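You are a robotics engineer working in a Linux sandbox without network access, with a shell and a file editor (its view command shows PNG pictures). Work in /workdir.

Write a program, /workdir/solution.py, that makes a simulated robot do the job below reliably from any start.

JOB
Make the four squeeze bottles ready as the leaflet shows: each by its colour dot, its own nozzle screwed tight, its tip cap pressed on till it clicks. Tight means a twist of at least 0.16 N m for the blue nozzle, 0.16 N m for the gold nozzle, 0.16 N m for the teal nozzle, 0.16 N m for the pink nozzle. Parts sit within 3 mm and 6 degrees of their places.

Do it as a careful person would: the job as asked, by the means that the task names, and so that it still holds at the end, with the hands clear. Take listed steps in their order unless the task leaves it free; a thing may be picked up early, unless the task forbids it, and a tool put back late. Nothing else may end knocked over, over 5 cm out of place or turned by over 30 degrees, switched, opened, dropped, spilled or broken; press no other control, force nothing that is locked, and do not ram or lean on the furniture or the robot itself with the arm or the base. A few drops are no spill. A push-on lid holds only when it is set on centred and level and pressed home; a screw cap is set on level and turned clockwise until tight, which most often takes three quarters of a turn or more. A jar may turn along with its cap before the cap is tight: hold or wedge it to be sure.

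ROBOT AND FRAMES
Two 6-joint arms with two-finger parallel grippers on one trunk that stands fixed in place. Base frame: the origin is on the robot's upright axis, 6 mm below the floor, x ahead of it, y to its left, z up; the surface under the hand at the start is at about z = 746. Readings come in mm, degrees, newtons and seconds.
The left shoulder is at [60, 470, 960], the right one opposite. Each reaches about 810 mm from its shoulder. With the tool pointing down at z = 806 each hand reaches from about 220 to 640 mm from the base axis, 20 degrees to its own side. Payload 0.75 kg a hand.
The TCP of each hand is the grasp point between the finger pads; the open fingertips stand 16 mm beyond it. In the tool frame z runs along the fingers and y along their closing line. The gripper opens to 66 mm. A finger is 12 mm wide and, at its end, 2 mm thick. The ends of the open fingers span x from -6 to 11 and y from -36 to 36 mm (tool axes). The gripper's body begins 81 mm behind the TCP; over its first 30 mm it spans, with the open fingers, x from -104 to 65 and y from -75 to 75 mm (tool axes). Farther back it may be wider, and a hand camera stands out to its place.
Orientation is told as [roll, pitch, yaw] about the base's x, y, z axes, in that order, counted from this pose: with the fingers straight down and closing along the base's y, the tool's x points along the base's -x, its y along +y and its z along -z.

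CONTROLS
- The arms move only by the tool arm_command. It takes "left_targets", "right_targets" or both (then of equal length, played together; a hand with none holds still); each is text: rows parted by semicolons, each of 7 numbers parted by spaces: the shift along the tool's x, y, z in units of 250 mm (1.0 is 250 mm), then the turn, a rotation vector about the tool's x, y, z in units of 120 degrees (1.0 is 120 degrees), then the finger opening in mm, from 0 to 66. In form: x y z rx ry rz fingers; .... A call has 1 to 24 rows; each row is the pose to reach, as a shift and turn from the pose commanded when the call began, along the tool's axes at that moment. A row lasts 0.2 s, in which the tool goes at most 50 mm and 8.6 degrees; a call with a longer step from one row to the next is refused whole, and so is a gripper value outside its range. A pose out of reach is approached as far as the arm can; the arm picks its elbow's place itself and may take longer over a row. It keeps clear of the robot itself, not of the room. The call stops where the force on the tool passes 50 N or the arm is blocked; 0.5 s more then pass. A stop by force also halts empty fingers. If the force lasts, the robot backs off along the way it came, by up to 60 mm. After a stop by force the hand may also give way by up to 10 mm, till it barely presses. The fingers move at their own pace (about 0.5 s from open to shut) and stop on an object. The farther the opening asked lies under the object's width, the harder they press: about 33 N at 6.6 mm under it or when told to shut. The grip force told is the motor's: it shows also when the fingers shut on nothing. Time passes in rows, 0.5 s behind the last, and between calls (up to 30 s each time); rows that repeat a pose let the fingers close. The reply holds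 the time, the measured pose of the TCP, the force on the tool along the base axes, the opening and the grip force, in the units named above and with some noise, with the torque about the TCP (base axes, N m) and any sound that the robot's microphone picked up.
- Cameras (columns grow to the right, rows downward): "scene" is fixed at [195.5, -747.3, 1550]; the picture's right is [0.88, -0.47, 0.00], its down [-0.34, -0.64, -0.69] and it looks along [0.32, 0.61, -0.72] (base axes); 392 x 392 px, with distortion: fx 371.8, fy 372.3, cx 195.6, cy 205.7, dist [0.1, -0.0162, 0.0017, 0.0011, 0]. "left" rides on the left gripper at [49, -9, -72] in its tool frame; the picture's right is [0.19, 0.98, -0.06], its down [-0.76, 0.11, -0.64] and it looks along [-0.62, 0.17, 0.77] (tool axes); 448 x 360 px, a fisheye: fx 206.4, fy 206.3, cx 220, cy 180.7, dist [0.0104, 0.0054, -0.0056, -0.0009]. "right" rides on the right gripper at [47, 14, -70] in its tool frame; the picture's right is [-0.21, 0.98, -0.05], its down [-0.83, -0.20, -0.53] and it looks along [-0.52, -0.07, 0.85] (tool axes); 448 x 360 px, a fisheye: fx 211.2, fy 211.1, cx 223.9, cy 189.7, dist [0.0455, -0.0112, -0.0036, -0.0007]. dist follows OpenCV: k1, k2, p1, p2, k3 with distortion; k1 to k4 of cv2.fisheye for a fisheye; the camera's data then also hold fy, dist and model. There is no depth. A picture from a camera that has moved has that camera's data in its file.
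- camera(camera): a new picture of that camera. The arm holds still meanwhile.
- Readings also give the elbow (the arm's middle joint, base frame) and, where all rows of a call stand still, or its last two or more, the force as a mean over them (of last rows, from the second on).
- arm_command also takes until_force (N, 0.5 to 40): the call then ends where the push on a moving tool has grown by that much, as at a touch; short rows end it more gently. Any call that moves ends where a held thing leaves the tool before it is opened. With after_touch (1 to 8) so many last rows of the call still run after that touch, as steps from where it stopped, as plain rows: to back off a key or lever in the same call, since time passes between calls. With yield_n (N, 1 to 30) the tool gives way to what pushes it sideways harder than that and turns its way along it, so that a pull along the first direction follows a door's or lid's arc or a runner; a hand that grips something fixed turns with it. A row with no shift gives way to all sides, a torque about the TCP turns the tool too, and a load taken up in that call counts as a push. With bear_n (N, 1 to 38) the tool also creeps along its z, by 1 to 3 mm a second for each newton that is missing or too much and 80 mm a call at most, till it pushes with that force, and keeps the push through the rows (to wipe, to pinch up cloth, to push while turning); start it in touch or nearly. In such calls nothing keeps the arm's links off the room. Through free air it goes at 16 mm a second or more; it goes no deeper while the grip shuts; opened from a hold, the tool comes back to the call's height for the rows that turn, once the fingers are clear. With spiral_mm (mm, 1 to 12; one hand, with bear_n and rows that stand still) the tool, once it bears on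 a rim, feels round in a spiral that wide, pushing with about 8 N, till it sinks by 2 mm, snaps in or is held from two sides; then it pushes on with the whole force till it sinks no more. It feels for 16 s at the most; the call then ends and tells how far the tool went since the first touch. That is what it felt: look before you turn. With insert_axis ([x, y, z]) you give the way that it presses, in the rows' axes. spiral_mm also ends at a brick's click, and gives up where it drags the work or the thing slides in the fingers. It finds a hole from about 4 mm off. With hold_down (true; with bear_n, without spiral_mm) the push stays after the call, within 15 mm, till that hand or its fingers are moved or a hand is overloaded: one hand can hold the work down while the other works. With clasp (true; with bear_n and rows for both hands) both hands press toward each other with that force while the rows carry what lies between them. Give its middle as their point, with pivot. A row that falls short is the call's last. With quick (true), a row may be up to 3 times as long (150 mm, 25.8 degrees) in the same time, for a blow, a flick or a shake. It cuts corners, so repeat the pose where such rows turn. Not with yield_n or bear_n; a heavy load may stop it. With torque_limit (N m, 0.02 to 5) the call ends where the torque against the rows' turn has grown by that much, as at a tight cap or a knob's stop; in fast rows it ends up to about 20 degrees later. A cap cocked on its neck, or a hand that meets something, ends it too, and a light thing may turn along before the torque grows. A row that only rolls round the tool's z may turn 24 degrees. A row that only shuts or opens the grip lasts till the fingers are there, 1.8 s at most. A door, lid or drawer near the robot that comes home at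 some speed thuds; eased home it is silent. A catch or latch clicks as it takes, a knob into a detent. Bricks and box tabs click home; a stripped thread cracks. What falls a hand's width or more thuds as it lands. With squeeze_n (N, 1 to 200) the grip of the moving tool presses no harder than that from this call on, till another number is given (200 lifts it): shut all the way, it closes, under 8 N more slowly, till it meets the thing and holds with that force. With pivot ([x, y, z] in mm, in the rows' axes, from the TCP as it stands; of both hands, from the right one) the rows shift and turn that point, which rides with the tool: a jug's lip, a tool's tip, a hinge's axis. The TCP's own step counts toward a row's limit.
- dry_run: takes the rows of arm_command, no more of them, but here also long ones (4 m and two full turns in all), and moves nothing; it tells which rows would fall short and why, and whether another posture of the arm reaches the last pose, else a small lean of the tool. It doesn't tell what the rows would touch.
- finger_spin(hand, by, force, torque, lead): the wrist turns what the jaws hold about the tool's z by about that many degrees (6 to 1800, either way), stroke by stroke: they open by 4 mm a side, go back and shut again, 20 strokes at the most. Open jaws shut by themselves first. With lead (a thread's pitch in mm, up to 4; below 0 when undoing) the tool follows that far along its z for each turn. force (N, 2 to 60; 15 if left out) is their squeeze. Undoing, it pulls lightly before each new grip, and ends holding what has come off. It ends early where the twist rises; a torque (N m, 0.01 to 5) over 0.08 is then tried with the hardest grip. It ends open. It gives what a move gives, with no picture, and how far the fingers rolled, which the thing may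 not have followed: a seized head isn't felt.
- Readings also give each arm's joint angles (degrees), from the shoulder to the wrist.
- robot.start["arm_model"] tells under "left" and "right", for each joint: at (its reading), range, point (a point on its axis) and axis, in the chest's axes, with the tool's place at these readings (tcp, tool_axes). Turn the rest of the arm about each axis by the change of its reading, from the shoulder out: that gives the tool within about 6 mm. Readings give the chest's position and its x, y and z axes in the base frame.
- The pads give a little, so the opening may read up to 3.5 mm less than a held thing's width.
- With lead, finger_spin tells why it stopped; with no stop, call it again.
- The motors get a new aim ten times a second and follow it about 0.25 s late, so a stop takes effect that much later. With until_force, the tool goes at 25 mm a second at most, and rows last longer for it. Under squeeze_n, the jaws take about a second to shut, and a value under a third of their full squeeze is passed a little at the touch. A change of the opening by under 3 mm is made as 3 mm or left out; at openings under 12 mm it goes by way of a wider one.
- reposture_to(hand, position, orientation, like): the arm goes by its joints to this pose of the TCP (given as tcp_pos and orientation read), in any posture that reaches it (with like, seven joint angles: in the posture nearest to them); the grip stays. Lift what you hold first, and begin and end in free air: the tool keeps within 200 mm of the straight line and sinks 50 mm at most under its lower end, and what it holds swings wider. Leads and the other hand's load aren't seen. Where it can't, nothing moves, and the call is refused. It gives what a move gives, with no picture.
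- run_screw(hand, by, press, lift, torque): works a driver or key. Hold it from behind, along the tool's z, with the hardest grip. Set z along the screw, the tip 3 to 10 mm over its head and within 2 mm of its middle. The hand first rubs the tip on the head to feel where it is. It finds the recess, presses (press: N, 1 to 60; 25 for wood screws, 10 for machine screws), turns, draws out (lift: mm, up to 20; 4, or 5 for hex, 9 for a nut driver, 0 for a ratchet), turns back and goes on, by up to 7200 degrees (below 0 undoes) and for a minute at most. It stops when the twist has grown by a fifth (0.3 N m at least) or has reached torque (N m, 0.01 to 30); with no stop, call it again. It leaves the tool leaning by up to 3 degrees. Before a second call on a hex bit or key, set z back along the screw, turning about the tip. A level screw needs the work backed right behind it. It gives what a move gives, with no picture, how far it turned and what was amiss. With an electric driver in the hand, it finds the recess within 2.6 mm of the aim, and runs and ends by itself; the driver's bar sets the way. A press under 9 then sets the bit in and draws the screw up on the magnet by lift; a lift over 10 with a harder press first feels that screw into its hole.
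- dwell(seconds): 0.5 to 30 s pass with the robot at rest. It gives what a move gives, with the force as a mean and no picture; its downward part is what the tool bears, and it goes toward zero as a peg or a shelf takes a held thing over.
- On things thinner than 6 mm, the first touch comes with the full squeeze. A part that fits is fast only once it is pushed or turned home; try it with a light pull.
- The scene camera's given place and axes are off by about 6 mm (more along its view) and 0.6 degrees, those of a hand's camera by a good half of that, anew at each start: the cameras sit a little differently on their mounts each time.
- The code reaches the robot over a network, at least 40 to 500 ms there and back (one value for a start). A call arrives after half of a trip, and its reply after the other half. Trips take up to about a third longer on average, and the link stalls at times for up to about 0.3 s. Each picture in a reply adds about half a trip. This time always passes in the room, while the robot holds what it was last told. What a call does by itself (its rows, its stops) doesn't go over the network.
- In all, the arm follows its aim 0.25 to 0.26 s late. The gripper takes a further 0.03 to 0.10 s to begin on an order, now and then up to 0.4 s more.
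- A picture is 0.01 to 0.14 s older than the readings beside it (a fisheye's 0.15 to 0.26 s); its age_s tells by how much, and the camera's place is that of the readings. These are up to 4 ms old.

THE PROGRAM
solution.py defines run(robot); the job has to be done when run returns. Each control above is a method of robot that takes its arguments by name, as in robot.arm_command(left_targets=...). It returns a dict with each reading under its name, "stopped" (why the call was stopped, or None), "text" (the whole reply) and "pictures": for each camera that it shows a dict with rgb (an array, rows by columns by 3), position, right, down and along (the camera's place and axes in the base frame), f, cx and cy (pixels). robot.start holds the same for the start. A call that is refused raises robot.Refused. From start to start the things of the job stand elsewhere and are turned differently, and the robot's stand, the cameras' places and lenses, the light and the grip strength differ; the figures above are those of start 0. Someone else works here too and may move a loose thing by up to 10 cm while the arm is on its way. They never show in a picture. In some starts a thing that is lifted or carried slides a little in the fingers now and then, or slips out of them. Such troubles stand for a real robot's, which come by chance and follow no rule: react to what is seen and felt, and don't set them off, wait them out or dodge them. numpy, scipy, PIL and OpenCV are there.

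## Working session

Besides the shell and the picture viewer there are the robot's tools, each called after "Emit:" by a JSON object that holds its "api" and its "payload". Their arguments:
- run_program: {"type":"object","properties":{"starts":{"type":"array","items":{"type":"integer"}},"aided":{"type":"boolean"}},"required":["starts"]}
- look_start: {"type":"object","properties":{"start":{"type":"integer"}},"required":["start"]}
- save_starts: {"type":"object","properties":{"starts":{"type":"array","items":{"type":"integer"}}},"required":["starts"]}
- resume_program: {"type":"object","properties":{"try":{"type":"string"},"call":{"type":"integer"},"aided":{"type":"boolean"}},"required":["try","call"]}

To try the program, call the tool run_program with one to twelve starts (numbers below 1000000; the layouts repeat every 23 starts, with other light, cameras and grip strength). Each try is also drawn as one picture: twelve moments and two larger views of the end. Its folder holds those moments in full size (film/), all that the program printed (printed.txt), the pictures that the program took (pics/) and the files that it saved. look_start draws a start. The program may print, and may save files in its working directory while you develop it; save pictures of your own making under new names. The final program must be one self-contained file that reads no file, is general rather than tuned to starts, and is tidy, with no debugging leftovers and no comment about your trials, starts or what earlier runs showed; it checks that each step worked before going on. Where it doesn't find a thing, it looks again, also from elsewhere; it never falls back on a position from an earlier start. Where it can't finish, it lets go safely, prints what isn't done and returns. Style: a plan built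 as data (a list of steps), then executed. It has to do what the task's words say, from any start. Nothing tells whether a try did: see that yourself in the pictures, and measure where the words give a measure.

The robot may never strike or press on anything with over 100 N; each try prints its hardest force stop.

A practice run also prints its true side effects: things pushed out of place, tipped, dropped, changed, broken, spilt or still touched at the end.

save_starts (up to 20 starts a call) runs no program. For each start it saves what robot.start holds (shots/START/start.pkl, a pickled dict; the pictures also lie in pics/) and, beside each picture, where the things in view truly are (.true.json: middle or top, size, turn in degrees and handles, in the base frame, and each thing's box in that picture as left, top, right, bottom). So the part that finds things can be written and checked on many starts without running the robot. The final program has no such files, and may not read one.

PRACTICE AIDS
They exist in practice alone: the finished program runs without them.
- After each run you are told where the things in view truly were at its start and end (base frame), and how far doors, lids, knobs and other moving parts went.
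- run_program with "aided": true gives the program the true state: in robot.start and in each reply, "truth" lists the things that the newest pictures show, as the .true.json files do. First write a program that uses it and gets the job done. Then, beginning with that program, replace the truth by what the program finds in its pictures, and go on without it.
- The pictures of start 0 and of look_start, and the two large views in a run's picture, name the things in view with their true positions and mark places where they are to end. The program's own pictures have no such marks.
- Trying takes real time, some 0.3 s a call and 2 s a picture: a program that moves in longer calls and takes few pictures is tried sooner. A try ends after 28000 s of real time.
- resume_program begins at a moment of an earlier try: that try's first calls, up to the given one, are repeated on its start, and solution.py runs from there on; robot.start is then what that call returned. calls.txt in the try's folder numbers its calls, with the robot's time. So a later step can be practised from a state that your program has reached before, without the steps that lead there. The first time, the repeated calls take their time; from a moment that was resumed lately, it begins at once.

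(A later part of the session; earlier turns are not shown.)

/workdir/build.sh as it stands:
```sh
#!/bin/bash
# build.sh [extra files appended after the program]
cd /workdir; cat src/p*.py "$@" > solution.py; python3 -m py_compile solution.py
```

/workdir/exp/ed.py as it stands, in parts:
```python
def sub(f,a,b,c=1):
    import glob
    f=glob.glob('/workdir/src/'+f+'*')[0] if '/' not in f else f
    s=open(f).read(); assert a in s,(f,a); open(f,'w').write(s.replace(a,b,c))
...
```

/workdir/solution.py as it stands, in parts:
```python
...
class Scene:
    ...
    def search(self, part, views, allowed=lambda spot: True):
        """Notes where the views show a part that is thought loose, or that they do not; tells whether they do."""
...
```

```bash
cd /workdir && cat src/pa*.py src/pb*.py; cat exp/dev.py exp/hook.py exp/cfg.py
```

```text
# ------------------------------------------------------------------------------------------------
# The handiwork
# ------------------------------------------------------------------------------------------------

SPOKES = about("z", [0, 180, 60, 240, 120, 300, 30, 210, 90, 270, 150, 330])[..., 0]

# Where a part is tried, in turn, round the place where its seat is seen.
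PROBES = np.vstack([np.zeros(3), 1.5 * SPOKES[:6], 2.6 * SPOKES[6:], 3.8 * SPOKES])

# A cap clicks only while it is level, so the hardest push also rocks it.
LIGHT_PUSHES = [(force, 0) for force in (2, 4, 6)]
CAP_PUSHES = [(force, 0) for force in range(6, 35, 4)] + [(34, shift) for shift in (*2 * SPOKES[:6], 0)]


class Worker(Scout):
    def reach_over(self, arm, part, grasp, tool):
        """Brings the open hand over the part; gives the tool's pose for the grasp as a last look corrects it."""
        if arm.load:
            raise Setback(f"the {arm.side} hand is not free")
        arm.set_fingers(grasp.opening or 40)     # shut fingers would hide the part
        self.go(arm, arm.kinematics.joints_for(shifted(tool, HOVER * way_out(tool))))
        view, spot = arm.look(), place(part.pose)
        if part.seated:
            shift = self.scene.sight_stack(part.colour, view)
            shift, there = shift + place(part.pose) - spot, True
        else:
            fit = fit_shape(part.shape, part.pose, [view], view.across(spot, 3, 0.3), (8, 5, 3, 2, 1.5), [self.scene.open_to(view, spot, [part])])
            shift, there = place(fit.pose) - spot, fit.quality > 0.3
            part.pose = shifted(part.pose, shift * there)
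        if not there or norm(shift) > 5:
            grasp.cost += 2
            raise Setback(f"the {part} has moved")
        return shifted(tool, shift)

    def close_on(self, arm, part, grasp, tool, squeeze):
        """Brings the open fingers round the part and shuts them."""
        if norm(place(arm.pose) - place(tool)) > 15:
            arm.slide(shifted(tool, 6 * way_out(tool)))
        arm.settle(tool)
        arm.set_fingers(0, squeeze)
        if not -4.5 < arm.opening - grasp.width < 2.5:
            grasp.cost += 5
            raise Setback(f"the fingers did not get a proper hold of the {part}")

    def release(self, arm, part):
        """Opens the fingers, again and again if the part is seen to cling to one of them."""
        width = arm.opening
        for again in range(4):
            if again:
                arm.set_fingers(0, 8)
            for more in (5, 15):
                arm.set_fingers(min(width + more, WIDE_OPEN))
            view, spot = arm.look(), place(part.pose)
            closing = view.tool[:3, 1]
            stayed, *clinging = (fit_shape(part.shape, shifted(part.pose, side * closing), [view], view.across(spot, 1.5, 2), (8, 5, 3, 2, 1.5))
                                 for side in (0, -7, 7))
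            if not any(fit.sure and fit.quality > max(stayed.quality - 0.05, 0.55) and abs((place(fit.pose) - spot) @ closing) > 4.5 for fit in clinging):
                return

    def let_go(self, arm, part=None):
        """Opens the fingers and draws them off upward."""
        if arm.load:
            part, arm.load = arm.load, None
            part.pose = part.at_rest(arm.pose @ arm.grip)
        if arm.asked_opening == 0 and part:
            self.release(arm, part)
        elif arm.asked_opening == 0:
            arm.set_fingers(min(arm.opening + 15, WIDE_OPEN))
        self.rise(arm, way_out(arm.pose))

    def rise(self, arm, way=UP):
        for distance in (HOVER, HOVER / 2):
            target = shifted(arm.pose, distance * way)
            if joint_room(arm.kinematics.joints_for(target)) > -6:
                return arm.slide(target)
        arm.swing([arm.joints - [0, 5, 0, 0, 0, 0]])

    def check_grip(self, arm):
        """Measures how the part sits in the fingers, where it may have slid; gives the view."""
        part = arm.load
        if arm.opening < 2.5:
            part.pose = arm.load = None
            raise Setback(f"the {part} has slipped out of the fingers")
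        view = arm.look()
        expected = view.tool @ arm.grip
        downs = -way_out(view.tool), -axes(expected) @ axes(part.pose).T @ way_out(part.pose @ inverse(arm.grip))
        unmoved = fit_shape(part.shape, expected, [view], view.across(place(view.tool), 1.0, 0.4), (5, 3, 2, 1.5))
        options = [(unmoved.quality + 0.13, unmoved.pose)]
        for down, distance in itertools.product(unit(np.linspace(*downs, 3)), (3, 7, 12)):
            sliding = np.kron(np.eye(2), np.c_[np.cross(view.tool[:3, 1], down), view.tool[:3, 1], down]) * [1, 0.5, 4, 0.5, 3, 0.5]
            slid = fit_shape(part.shape, shifted(expected, distance * down), [view], sliding, (8, 5, 3, 2, 1.5))
            plain = norm(np.cross(place(slid.pose) - place(unmoved.pose), unit(place(expected) - place(view.pose)))) > 2.2
            options.append((slid.quality - 0.12 * (not plain), slid.pose))     # a slide along the line of sight is easily imagined
        part.pose = max(options, key=lambda option: option[0])[1]
        arm.grip = inverse(view.tool) @ part.pose
        return view

    def pick_up(self, arm, part, grasp, tool):
        self.close_on(arm, part, grasp, self.reach_over(arm, part, grasp, tool), LIGHT_GRIP)
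        change = gap(part.nearest_alike(inverse(arm.pose) @ part.pose, grasp.grip), grasp.grip)
        arm.load, arm.grip = part, nudged(grasp.grip, change * [1, 0, 1, 0, 1, 0])     # the pads square up the rest
        part.pose = arm.pose @ arm.grip
        self.rise(arm)
        self.check_grip(arm)

    def put_down(self, arm, tool):
        pose = tool @ arm.grip
        self.go(arm, arm.kinematics.joints_for(shifted(tool, 30 * UP)))
        self.check_grip(arm)
        arm.lower(shifted(pose @ inverse(arm.grip), -1.5 * UP), 1.5)
        arm.ease_off()
        self.let_go(arm)

    def sight_seat(self, arm, view):
        """With the part held over its seat: the tool's pose that puts it there, from one picture of both."""
        part = arm.load
        shift = self.scene.sight_stack(part.colour, view)
        return part.nearest_alike(shifted(self.scene.seat(part), shift), view.tool @ arm.grip) @ inverse(arm.grip)

    def came_along(self, part, view, lift):
        """Whether what is under the held part has been lifted with it, which shows that the two are joined."""
        scene = self.scene
        return bool(scene.stack(part.colour)) and (scene.fit_stack(part.colour, view, 1, lift).quality
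                                                   > scene.fit_stack(part.colour, view, 1).quality + 0.1)

    def feel_way_in(self, arm):
        """Lowers the held part at one place after the other until it goes in; gives the tool's pose for its seat."""
        part = arm.load
        entry = part.ENTRY * part.scale
        view, arm.sounds = self.check_grip(arm), ""
        for probe in PROBES:
            tool = self.sight_seat(arm, view)
            height = arm.lower(shifted(tool, probe), entry)
            if height < entry - max(3.5, entry / 4) or arm.clicked:
                return tool
            touch = arm.pose
            arm.settle(shifted(touch, 13 * UP), 1.5)
            view = self.check_grip(arm)
            if self.came_along(part, view, place(view.tool) - place(touch)):
                arm.lower(shifted(touch, -UP), 1)
                return touch
            if height > entry + 7:
                break
        raise Setback(f"the {part} does not go in")

    def set_in_place(self, arm, tool):
        part = arm.load
        self.go(arm, arm.kinematics.joints_for(shifted(tool, (part.ENTRY + 17) * UP)))
        arm.slide(shifted(tool, (part.ENTRY + 13) * UP))
        self.push_home(arm, part, self.feel_way_in(arm))
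        self.let_go(arm)
        if not self.review(arm, part):
            raise Setback(f"the {part} has not stayed in its place")

    def push_home(self, arm, part, tool):
        """Presses a cap until it clicks or the fingers slide down on it, and anything else lightly."""
        if isinstance(part, Cap):
            arm.set_fingers(0)
            arm.press(CAP_PUSHES, lambda: arm.clicked or arm.height_over(tool) < -4)
            part.fast = arm.clicked
        else:
            arm.press(LIGHT_PUSHES, lambda: arm.height_over(tool) < -3)

    def mount(self, part):
        """Gets the part to its seat."""
        for _ in range(6):
            seat = place(self.scene.seat(part))
            if part.pose is None and not self.review(self.free_arms(seat)[0], part):
                self.find(part, seat)
            if not part.seated:
                part.fast, part.turned = False, 0
                self.inspect(part)
            if part.seated:
                return
            itinerary = Itinerary(self.scene, part)
            arm, grasp, tool = itinerary.how_to_take()
            self.pick_up(arm, part, grasp, tool)
            arrives, tool = itinerary.where_to(arm, grasp.width)
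            (self.set_in_place if arrives else self.put_down)(arm, tool)
        if not part.seated:
            raise Setback(f"the {part} has not got to its place")

    def tighten(self, nozzle):
        """Runs the nozzle down until it is snug, then tightens it in a short stroke of its own."""
        if nozzle.fast:
            return
        stroke = Stroke(self.scene, nozzle)
        arm, stops = stroke.arm, 0
        stroke.tool = self.reach_over(arm, nozzle, stroke.grasp, stroke.tool)
        arm.slide(stroke.pose(0))
        stroke.rehearse()
        for _ in range(900 // stroke.span + 8):
            firm = stops > 0 or nozzle.turned > 1.2 * nozzle.TURNS
            self.close_on(arm, nozzle, stroke.grasp, stroke.pose(0), FULL_GRIP if firm else LIGHT_GRIP)
            stopped = stroke.wrench() if firm else stroke.run_down()
            stops, early = stops + 1 if stopped else 0, nozzle.turned < 0.75 * nozzle.TURNS
            nozzle.fast = firm and stops > 3 * early
            slipping = firm and not stopped and (nozzle.turned > 1.2 * nozzle.TURNS or stroke.twist(4) > stroke.SNUG)
            # Too low down, a fingertip rubs on the bottle and stops the stroke early; too high up, the fingers slip.
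            nozzle.grip_height = np.clip(nozzle.grip_height + (stopped and early) - 1.5 * slipping, -4, 3)
            if nozzle.fast or slipping:
                break
            if firm:
                self.release(arm, nozzle)
            else:
                arm.set_fingers(stroke.grasp.opening)
            stroke.go_back()
        self.let_go(arm, nozzle)
        if not (self.review(arm, nozzle) and nozzle.fast):
            raise Setback(f"the {nozzle} has not come tight")

    def click(self, cap):
        """Presses a cap that is on its tip but has not clicked, with the ends of the shut fingers."""
        if cap.fast:
            return
        arm, grasp, tool = best_grasp(self.scene, cap, cap.pressing_grasps)
        tool, arm.sounds = self.reach_over(arm, cap, grasp, tool), ""
        arm.set_fingers(0)
        arm.settle(shifted(tool, 9 * UP))
        arm.lower(tool, 3)
        self.push_home(arm, cap, tool)
        # The cap may have got wedged between the pads, so they part while the bottle is still in its pocket.
        arm.slide(shifted(arm.pose, 4 * UP), free=False)
        for opening in (5, 15, 30):
            arm.set_fingers(opening)
        self.rise(arm)
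        if not (self.review(arm, cap) and cap.fast):
            raise Setback(f"the {cap} has not clicked")

    def recover(self):
        """After a setback: lifts the hands away, makes sure of the holder's place and puts down what is held."""
        for arm in self.arms:
            if arm.load:
                self.rise(arm)
                self.check_grip(arm)
            elif arm.asked_opening == 0 or self.scene.clearance(arm, arm.joints[None], arm.opening)[0] < 15:
                self.let_go(arm)
        self.find_holder()
        for arm in self.arms:
            if arm.load:
                itinerary = Itinerary(self.scene, arm.load)
                itinerary.ahead[0] = np.inf
                self.put_down(arm, itinerary.where_to(arm, arm.opening)[1])

    def park(self):
        """Takes the hands out of the way; what is still held is first lowered onto whatever is under it."""
        for arm in self.arms:
            if arm.load:
                arm.lower(shifted(arm.pose, (self.scene.table - arm.load.floor(arm.pose @ arm.grip)) * UP), np.inf)
                self.let_go(arm)
            arm.swing(self.route(arm, arm.home))


# ------------------------------------------------------------------------------------------------
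# The plan
# ------------------------------------------------------------------------------------------------

ROUNDS, ATTEMPTS = 3, 3


@dataclass
class Step:
    wording: str
    part: Part
    actions: tuple       # methods of the worker, each of which checks its own result
    after: object        # the step that this one builds on, if any
    done: bool = False


def make_plan(scene):
    """The leaflet's three stages, each a list of steps that begins with the pocket hardest to reach."""
    def reach(colour):
        return min(norm(place(scene.seat(scene.parts[Bottle, colour])) - arm.kinematics.shoulder) for arm in scene.arms)

    colours = sorted(COLOURS, key=reach, reverse=True)
    stages = [[None] * len(colours)]
    for kind, wording, actions in ((Bottle, "stand the {} by its dot", (Worker.mount,)),
                                   (Nozzle, "screw the {} on tight", (Worker.mount, Worker.tighten)),
                                   (Cap, "press the {} on till it clicks", (Worker.mount, Worker.click))):
        parts = [scene.parts[kind, colour] for colour in colours]
        stages.append([Step(wording.format(part), part, actions, after) for part, after in zip(parts, stages[-1])])
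    return stages[1:]


def attempt(robot, action, *arguments):
    """Tells whether the action went through."""
    try:
        action(*arguments)
    except (Setback, robot.Refused) as trouble:
        print(f"Setback: {trouble}")
        return False
    return True


def carry_out(robot, worker, stage):
    """Tries each step a few times, and comes back to it after the others, which may have been in its way."""
    for step in ROUNDS * stage:
        for _ in range(ATTEMPTS):
            if not step.done and (step.after is None or step.after.done):
                step.done = all(attempt(robot, action, worker, step.part) for action in step.actions)
                if not step.done:
                    any(attempt(robot, worker.recover) for _ in range(ATTEMPTS))


def run(robot):
    worker = Worker(robot)
    if any(attempt(robot, worker.survey) for _ in range(ATTEMPTS)):
        plan = make_plan(worker.scene)
        for stage in plan:
            carry_out(robot, worker, stage)
        left = [step.wording for stage in plan for step in stage if not step.done]
    else:
        left = ["the whole job"]
    attempt(robot, worker.park)
    print("Not done: " + "; ".join(left) if left else "All four bottles are ready.")
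import pickle as _pk, time as _time, traceback as _tb, sys as _sys
np.set_printoptions(precision=2,suppress=True,linewidth=200)
class Logged:
    def __init__(s,r): s._r=r; s.start=r.start; s.Refused=r.Refused; s.state=dict(r.start); s.log=[('start',r.start)]; s.n=0; s.truth={t['name']:t for t in r.start.get('truth',[])}; s.moves=[]
    def __getattr__(s,k):
        if k.startswith('__'): raise AttributeError(k)
        f=getattr(s._r,k)
        def g(**kw):
            try: r=f(**kw)
            except s.Refused as e: print('[%d] REFUSED'%s.n,k,str(e)[:150]); raise
            s.n+=1; s.state.update(r); s.truth.update({t['name']:t for t in r.get('truth',[])})
            if k=='camera': s.log.append((_sys._getframe(2).f_code.co_name,dict(s.state,n=s.n)))
            else: s.moves.append((s.n,k,kw,dict({a:b for a,b in r.items() if a not in('truth','pictures')},tr={t['name']:(*t['centre'],t['tilt'],t['yaw']) for t in r.get('truth',[])})))
            return r
        return g
    def save(s): _pk.dump(s.log,open('log.pkl','wb')); _pk.dump(s.moves,open('moves.pkl','wb'))
def tname(p): return str(p).replace('bottle','squeeze bottle')
def gauge(robot,sc): return place(sc.holder.pose)-robot.truth['squeeze bottle holder']['centre']-[0,0,20*sc.holder.shape.scale]
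def terr(robot,sc,p,pose=None):
    pose=p.pose if pose is None else pose
    if pose is None: return 'NONE'
    t=robot.truth.get(tname(p))
    if t is None: return '?'
    return '%s l%.0f/%d'%(np.round(carry(pose,[[0,0,(p.foot+p.top)/2]])[0]-gauge(robot,sc)-t['centre']).astype(int),lean(pose),t['tilt'])
def dump_state(S):
    sc=S.scene; K=[a.kinematics for a in S.arms]
    return _pk.loads(_pk.dumps(dict(arms=[dict({k:v for k,v in vars(a).items() if k not in('robot','kinematics','load','reply')},errors=a.kinematics.errors,mount=a.kinematics.camera_mount,load=a.load and str(a.load)) for a in S.arms],
      holder=(sc.holder.pose,sc.holder.shape.scale,[(K.index(x[0]),)+x[1:] for x in sc.holder.sightings]),leaflet=sc.leaflet and (sc.leaflet.pose,sc.leaflet.half),relief=sc.relief.astype(np.uint8),flat=np.minimum(sc.flat,255).astype(np.uint8),
      parts={str(p):{k:v for k,v in vars(p).items() if k not in('shape','grasps','body','turning_grasps','pressing_grasps')} for p in sc.parts.values()},extra={k:v for k,v in vars(sc).items() if k in('dots','sides')})))
def load_state(S,d):
    sc=S.scene; K=[a.kinematics for a in S.arms]; sc.holder.pose=d['holder'][0]; sc.holder.shape=HolderShape(d['holder'][1]); sc.holder.sightings=[(K[x[0]],)+x[1:] for x in d['holder'][2]]
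    sc.leaflet=d['leaflet'] and Block(*d['leaflet']); sc.relief=d['relief']*1.; sc.flat=d['flat']*1.; sc.dots=('blue','gold','teal','pink'); vars(sc).update(d['extra'])
    sc.parts={(k,c):k(c,d['holder'][1]) for k in (Bottle,Nozzle,Cap) for c in COLOURS}; N={str(p):p for p in sc.parts.values()}
    for n,p in N.items(): vars(p).update(d['parts'][n])
    ys=[p.pose[1,3] for p in N.values() if p.pose is not None and p.pose[0,3]>350]
    if 'sides' not in d['extra']: sc.sides=np.array([min(-450,min(ys)-130),max(450,max(ys)+130)])
    for a,x in zip(S.arms,d['arms']):
        x=dict(x); a.kinematics.errors=x.pop('errors'); a.kinematics.camera_mount=x.pop('mount'); a.load=N.get(x.pop('load')); vars(a).update(x); a.aim=a.joints if a.aim is None else a.aim
def resumed(robot,cls,run,n):
    first=_pk.load(open(f'/workdir/runs/{run}/log.pkl','rb'))[0][1]; now=dict(first); now.update({k:v for k,v in robot.start.items() if k!='pictures'}); robot.start=now; robot.state=dict(now); robot.log=[('start',now)]; robot.n=n
    S=cls(robot); d=_pk.load(open(f'/workdir/runs/{run}/state{n}.pkl','rb')); load_state(S,d); robot.truth=dict(d['truth'],**robot.truth); _pk.dump(d,open(f'state{n}.pkl','wb')); return S
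def checkpoint(robot,S,folder='.'): _pk.dump(dict(dump_state(S),truth=robot.truth),open(f'{folder}/state{robot.n}.pkl','wb'))
_R=[None,None]; _T0=_time.time()
def _say(*a): print('[%d %ds]'%(_R[0].n,_time.time()-_T0),*a,flush=True)
def _short(x):
    if isinstance(x,Arm): return x.side[0].upper()
    if isinstance(x,Part): return str(x)
    if isinstance(x,Grasp): return 'pitch%d/w%d'%(round(wrap(np.degrees(np.arctan2(x.grip[0,2],x.grip[2,2]))-180)),x.width)
    if isinstance(x,np.ndarray) and x.shape==(4,4): return '%s t%d'%(place(x).round().astype(int),180-lean(x))
    if isinstance(x,(bool,np.bool_,float,int)): return '%.3g'%x
    if isinstance(x,tuple): return '('+' '.join(map(_short,x))+')'
    return ''
def _trace(cls,name,before=True,after=None):
    f=getattr(cls,name)
    def g(s,*a,**k):
        if before: _say(name,*map(_short,a))
        r=f(s,*a,**k)
        if after: _say('  ',name,'->',_short(r),after(s,*a))
        return r
    setattr(cls,name,g)
_fit=fit_shape
def fit_shape(shape,pose,views,*a,**k):
    f=_fit(shape,pose,views,*a,**k); who=_sys._getframe(1).f_code.co_name
    if who=='fit_holder' and _sys._getframe(3).f_code.co_name=='<genexpr>' and not f.sure: who=''
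    if who=='<genexpr>': who=_sys._getframe(2).f_code.co_name; who=who if who in('release','came_along') else ''
    if who in('release','came_along','check_grip','reach_over','fit_stack','review','fit_holder'): _say('     fit',who,'q%.2f/%d'%(f.quality,f.tried),gap(f.pose,pose).round(1)); _R[0].fits.append((_R[0].n,who,[(_px(shape,pose,v),_px(shape,f.pose,v),v.n) for v in views]))
    return f
def _px(shape,pose,v): return v.project(carry(pose,shape.outline(carry(inverse(pose),[place(v.pose)])[0])[0])).astype(np.float32)
_look=Arm.look
def _look2(s): v=_look(s); v.n=_R[0].n; _R[0].log[-1]=(_sys._getframe(1).f_code.co_name,_R[0].log[-1][1]); return v
Arm.look=_look2
def _te(s,p): return terr(_R[0],s.scene,p) if 'squeeze bottle holder' in _R[0].truth else (p.pose is not None and _short(p.pose))
for _n in('mount','tighten','pick_up','put_down','set_in_place','find','find_holder','recover'): _trace(Worker,_n)
_trace(Worker,'inspect',False,lambda s,p:_te(s,p)); _trace(Worker,'review',False,lambda s,a,p:(_te(s,p),p.fast,int(p.turned),p.seated and gap(p.pose,s.scene.seat(p))[:3].round(1)))
_trace(Worker,'check_grip',False,lambda s,a:(_te(s,a.load),place(a.grip).round(1)))
_trace(Worker,'close_on',False,lambda s,a,p,g,t,q:'w%.1f %s'%(a.opening-g.width,gap(a.pose,t).round(1)))
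_trace(Worker,'survey',False,lambda s:(s.scene.dots,[_te(s,p) for p in s.scene.parts.values()]))
_trace(Arm,'lower',False,lambda s,t,c:gap(s.pose,t).round(1)); _trace(Arm,'press',False,lambda s,*a:s.sounds)
_take=Arm.take_reply
def _take2(s,r):
    if r.get('heard'): _say('     HEARD',r['heard'],r[s.side+'_contact_force'])
    _take(s,r)
Arm.take_reply=_take2
_tw=Stroke.twist; _TW=[]
def _tw2(s,n): t=_tw(s,n); _TW.append('%d:%d%s'%(s.angle,100*t,'!'*(n>1))); return t
Stroke.twist=_tw2
def _twl(s,*a):
    t=_R[0].truth; o=' '.join(_TW)+' turned %d'%s.nozzle.turned; _TW.clear(); c=s.nozzle.colour
    if 'squeeze bottle holder' in t: o+=' true %d holder %s %.1f'%(t[c+' nozzle']['yaw']-t[c+' squeeze bottle']['yaw'],np.round(t['squeeze bottle holder']['centre'][:2],1),t['squeeze bottle holder']['yaw'])
    return o
_trace(Stroke,'run_down',False,_twl); _trace(Stroke,'wrench',False,_twl); _trace(Stroke,'rehearse',False,lambda s:(_short(s.arm),_short(s.grasp),s.span,' '.join('%d'%(100*t) for a,t in s.idle)))
_attempt=attempt
def attempt(robot,action,*a):
    if _R[1].scene.parts: checkpoint(robot,_R[1])
    n=robot.n; ok=_attempt(robot,action,*a); robot.fails+=not ok
    robot.acts+=robot.n>n
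    if robot.fails>=MAXFAIL or robot.acts>=MAXACTS or _time.time()-_T0>MAXTIME: raise SystemError('enough')
    return ok
_run,_Worker=run,Worker
def run(robot):
    robot=Logged(robot); robot.fits=[]; robot.fails=robot.acts=0; _R[0]=robot; _init=Worker.__init__
    if FROM: W=resumed(robot,Worker,*FROM); Worker.survey=lambda s:None
    else: W=Worker(robot)
    _R[1]=W; Worker.__init__=lambda s,r:vars(s).update(vars(W))
    import io,contextlib; out=io.StringIO()
    try:
        with contextlib.redirect_stdout(out): _run(robot)
    except SystemError: pass
    except Exception as e: out.write(''.join('['+l+'\n' for l in _tb.format_exc().split('\n'))+'CRASH %r\n'%e)
    finally:
        open('trace.txt','w').write(out.getvalue()); robot.save(); _pk.dump(robot.fits,open('fits.pkl','wb'))
        print('\n'.join(l[:110] for l in out.getvalue().split('\n') if l and l[0]!='[')[-700:]); _say('cpu %d'%_time.process_time())
_ph=Worker.push_home; _SKIP=[1]
def _ph2(s,a,p,t):
    if isinstance(p,Cap) and a.load and _SKIP[0] and TESTCLICK: _SKIP[0]=0; p.fast=a.clicked; return
    _ph(s,a,p,t)
Worker.push_home=_ph2; TESTCLICK=False
_trace(Worker,'click')
MAXFAIL,MAXTIME,FROM,MAXACTS=8,7000,None,999
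```

```bash
cd /workdir/exp && cat ed.py && python3 - <<'E'
exec(open('ed.py').read())
sub('pb','''    """Tells whether the action went through."""
    try:
        action(*arguments)
    except (Setback, robot.Refused) as trouble:''','''    """Tells whether the action went through. A pose or a fit that has no solution raises a ValueError."""
    try:
        action(*arguments)
    except (Setback, robot.Refused, ValueError) as trouble:''')
E
cd /workdir && ./build.sh && wc solution.py && python3 - <<'E'
import ast,re,collections
src=open('/workdir/solution.py').read()
t=ast.parse(src)
names=collections.Counter(re.findall(r'[A-Za-z_]\w*',src))
for n in ast.walk(t):
    if isinstance(n,(ast.FunctionDef,ast.ClassDef)) and names[n.name]<2 and not n.name.startswith('__'): print('unused',n.name)
    if isinstance(n,ast.Name) and isinstance(n.ctx,ast.Store) and names[n.id]<2: print('unused var',n.id,n.lineno)
    if isinstance(n,ast.Attribute) and isinstance(n.ctx,ast.Store) and names[n.attr]<2: print('unused attr',n.attr,n.lineno)
print(max(map(len,src.split('\n'))), sum(len(l)>140 for l in src.split('\n')))
print([l for l in src.split('\n') if re.search(r'truth|open\(|pickle|trial\b|start \d|debug',l)])
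E
free -m
```

```text
def sub(f,a,b,c=1):
    import glob
    f=glob.glob('/workdir/src/'+f+'*')[0] if '/' not in f else f
    s=open(f).read(); assert a in s,(f,a); open(f,'w').write(s.replace(a,b,c))
def cut(f,a,b,new):
    import glob
    f=glob.glob('/workdir/src/'+f+'*')[0] if '/' not in f else f
    s=open(f).read(); i=s.index(a); j=s.index(b,i+1) if b else len(s); open(f,'w').write(s[:i]+new+s[j:])
  2064  12189 105168 solution.py
unused run
157 11
[]
               total        used        free      shared  buff/cache   available
Mem:            3983         403        3562          13         283        3580
Swap:              0           0           0
```

```bash
cd /workdir && grep -n "ValueError" solution.py && cat src/p*.py | cmp - solution.py && echo "clean build in place" && ls runs | tail -3
```

```text
2035:    """Tells whether the action went through. A pose or a fit that has no solution raises a ValueError."""
2038:    except (Setback, robot.Refused, ValueError) as trouble:
clean build in place
049_start82
049_start84
049_start91
```

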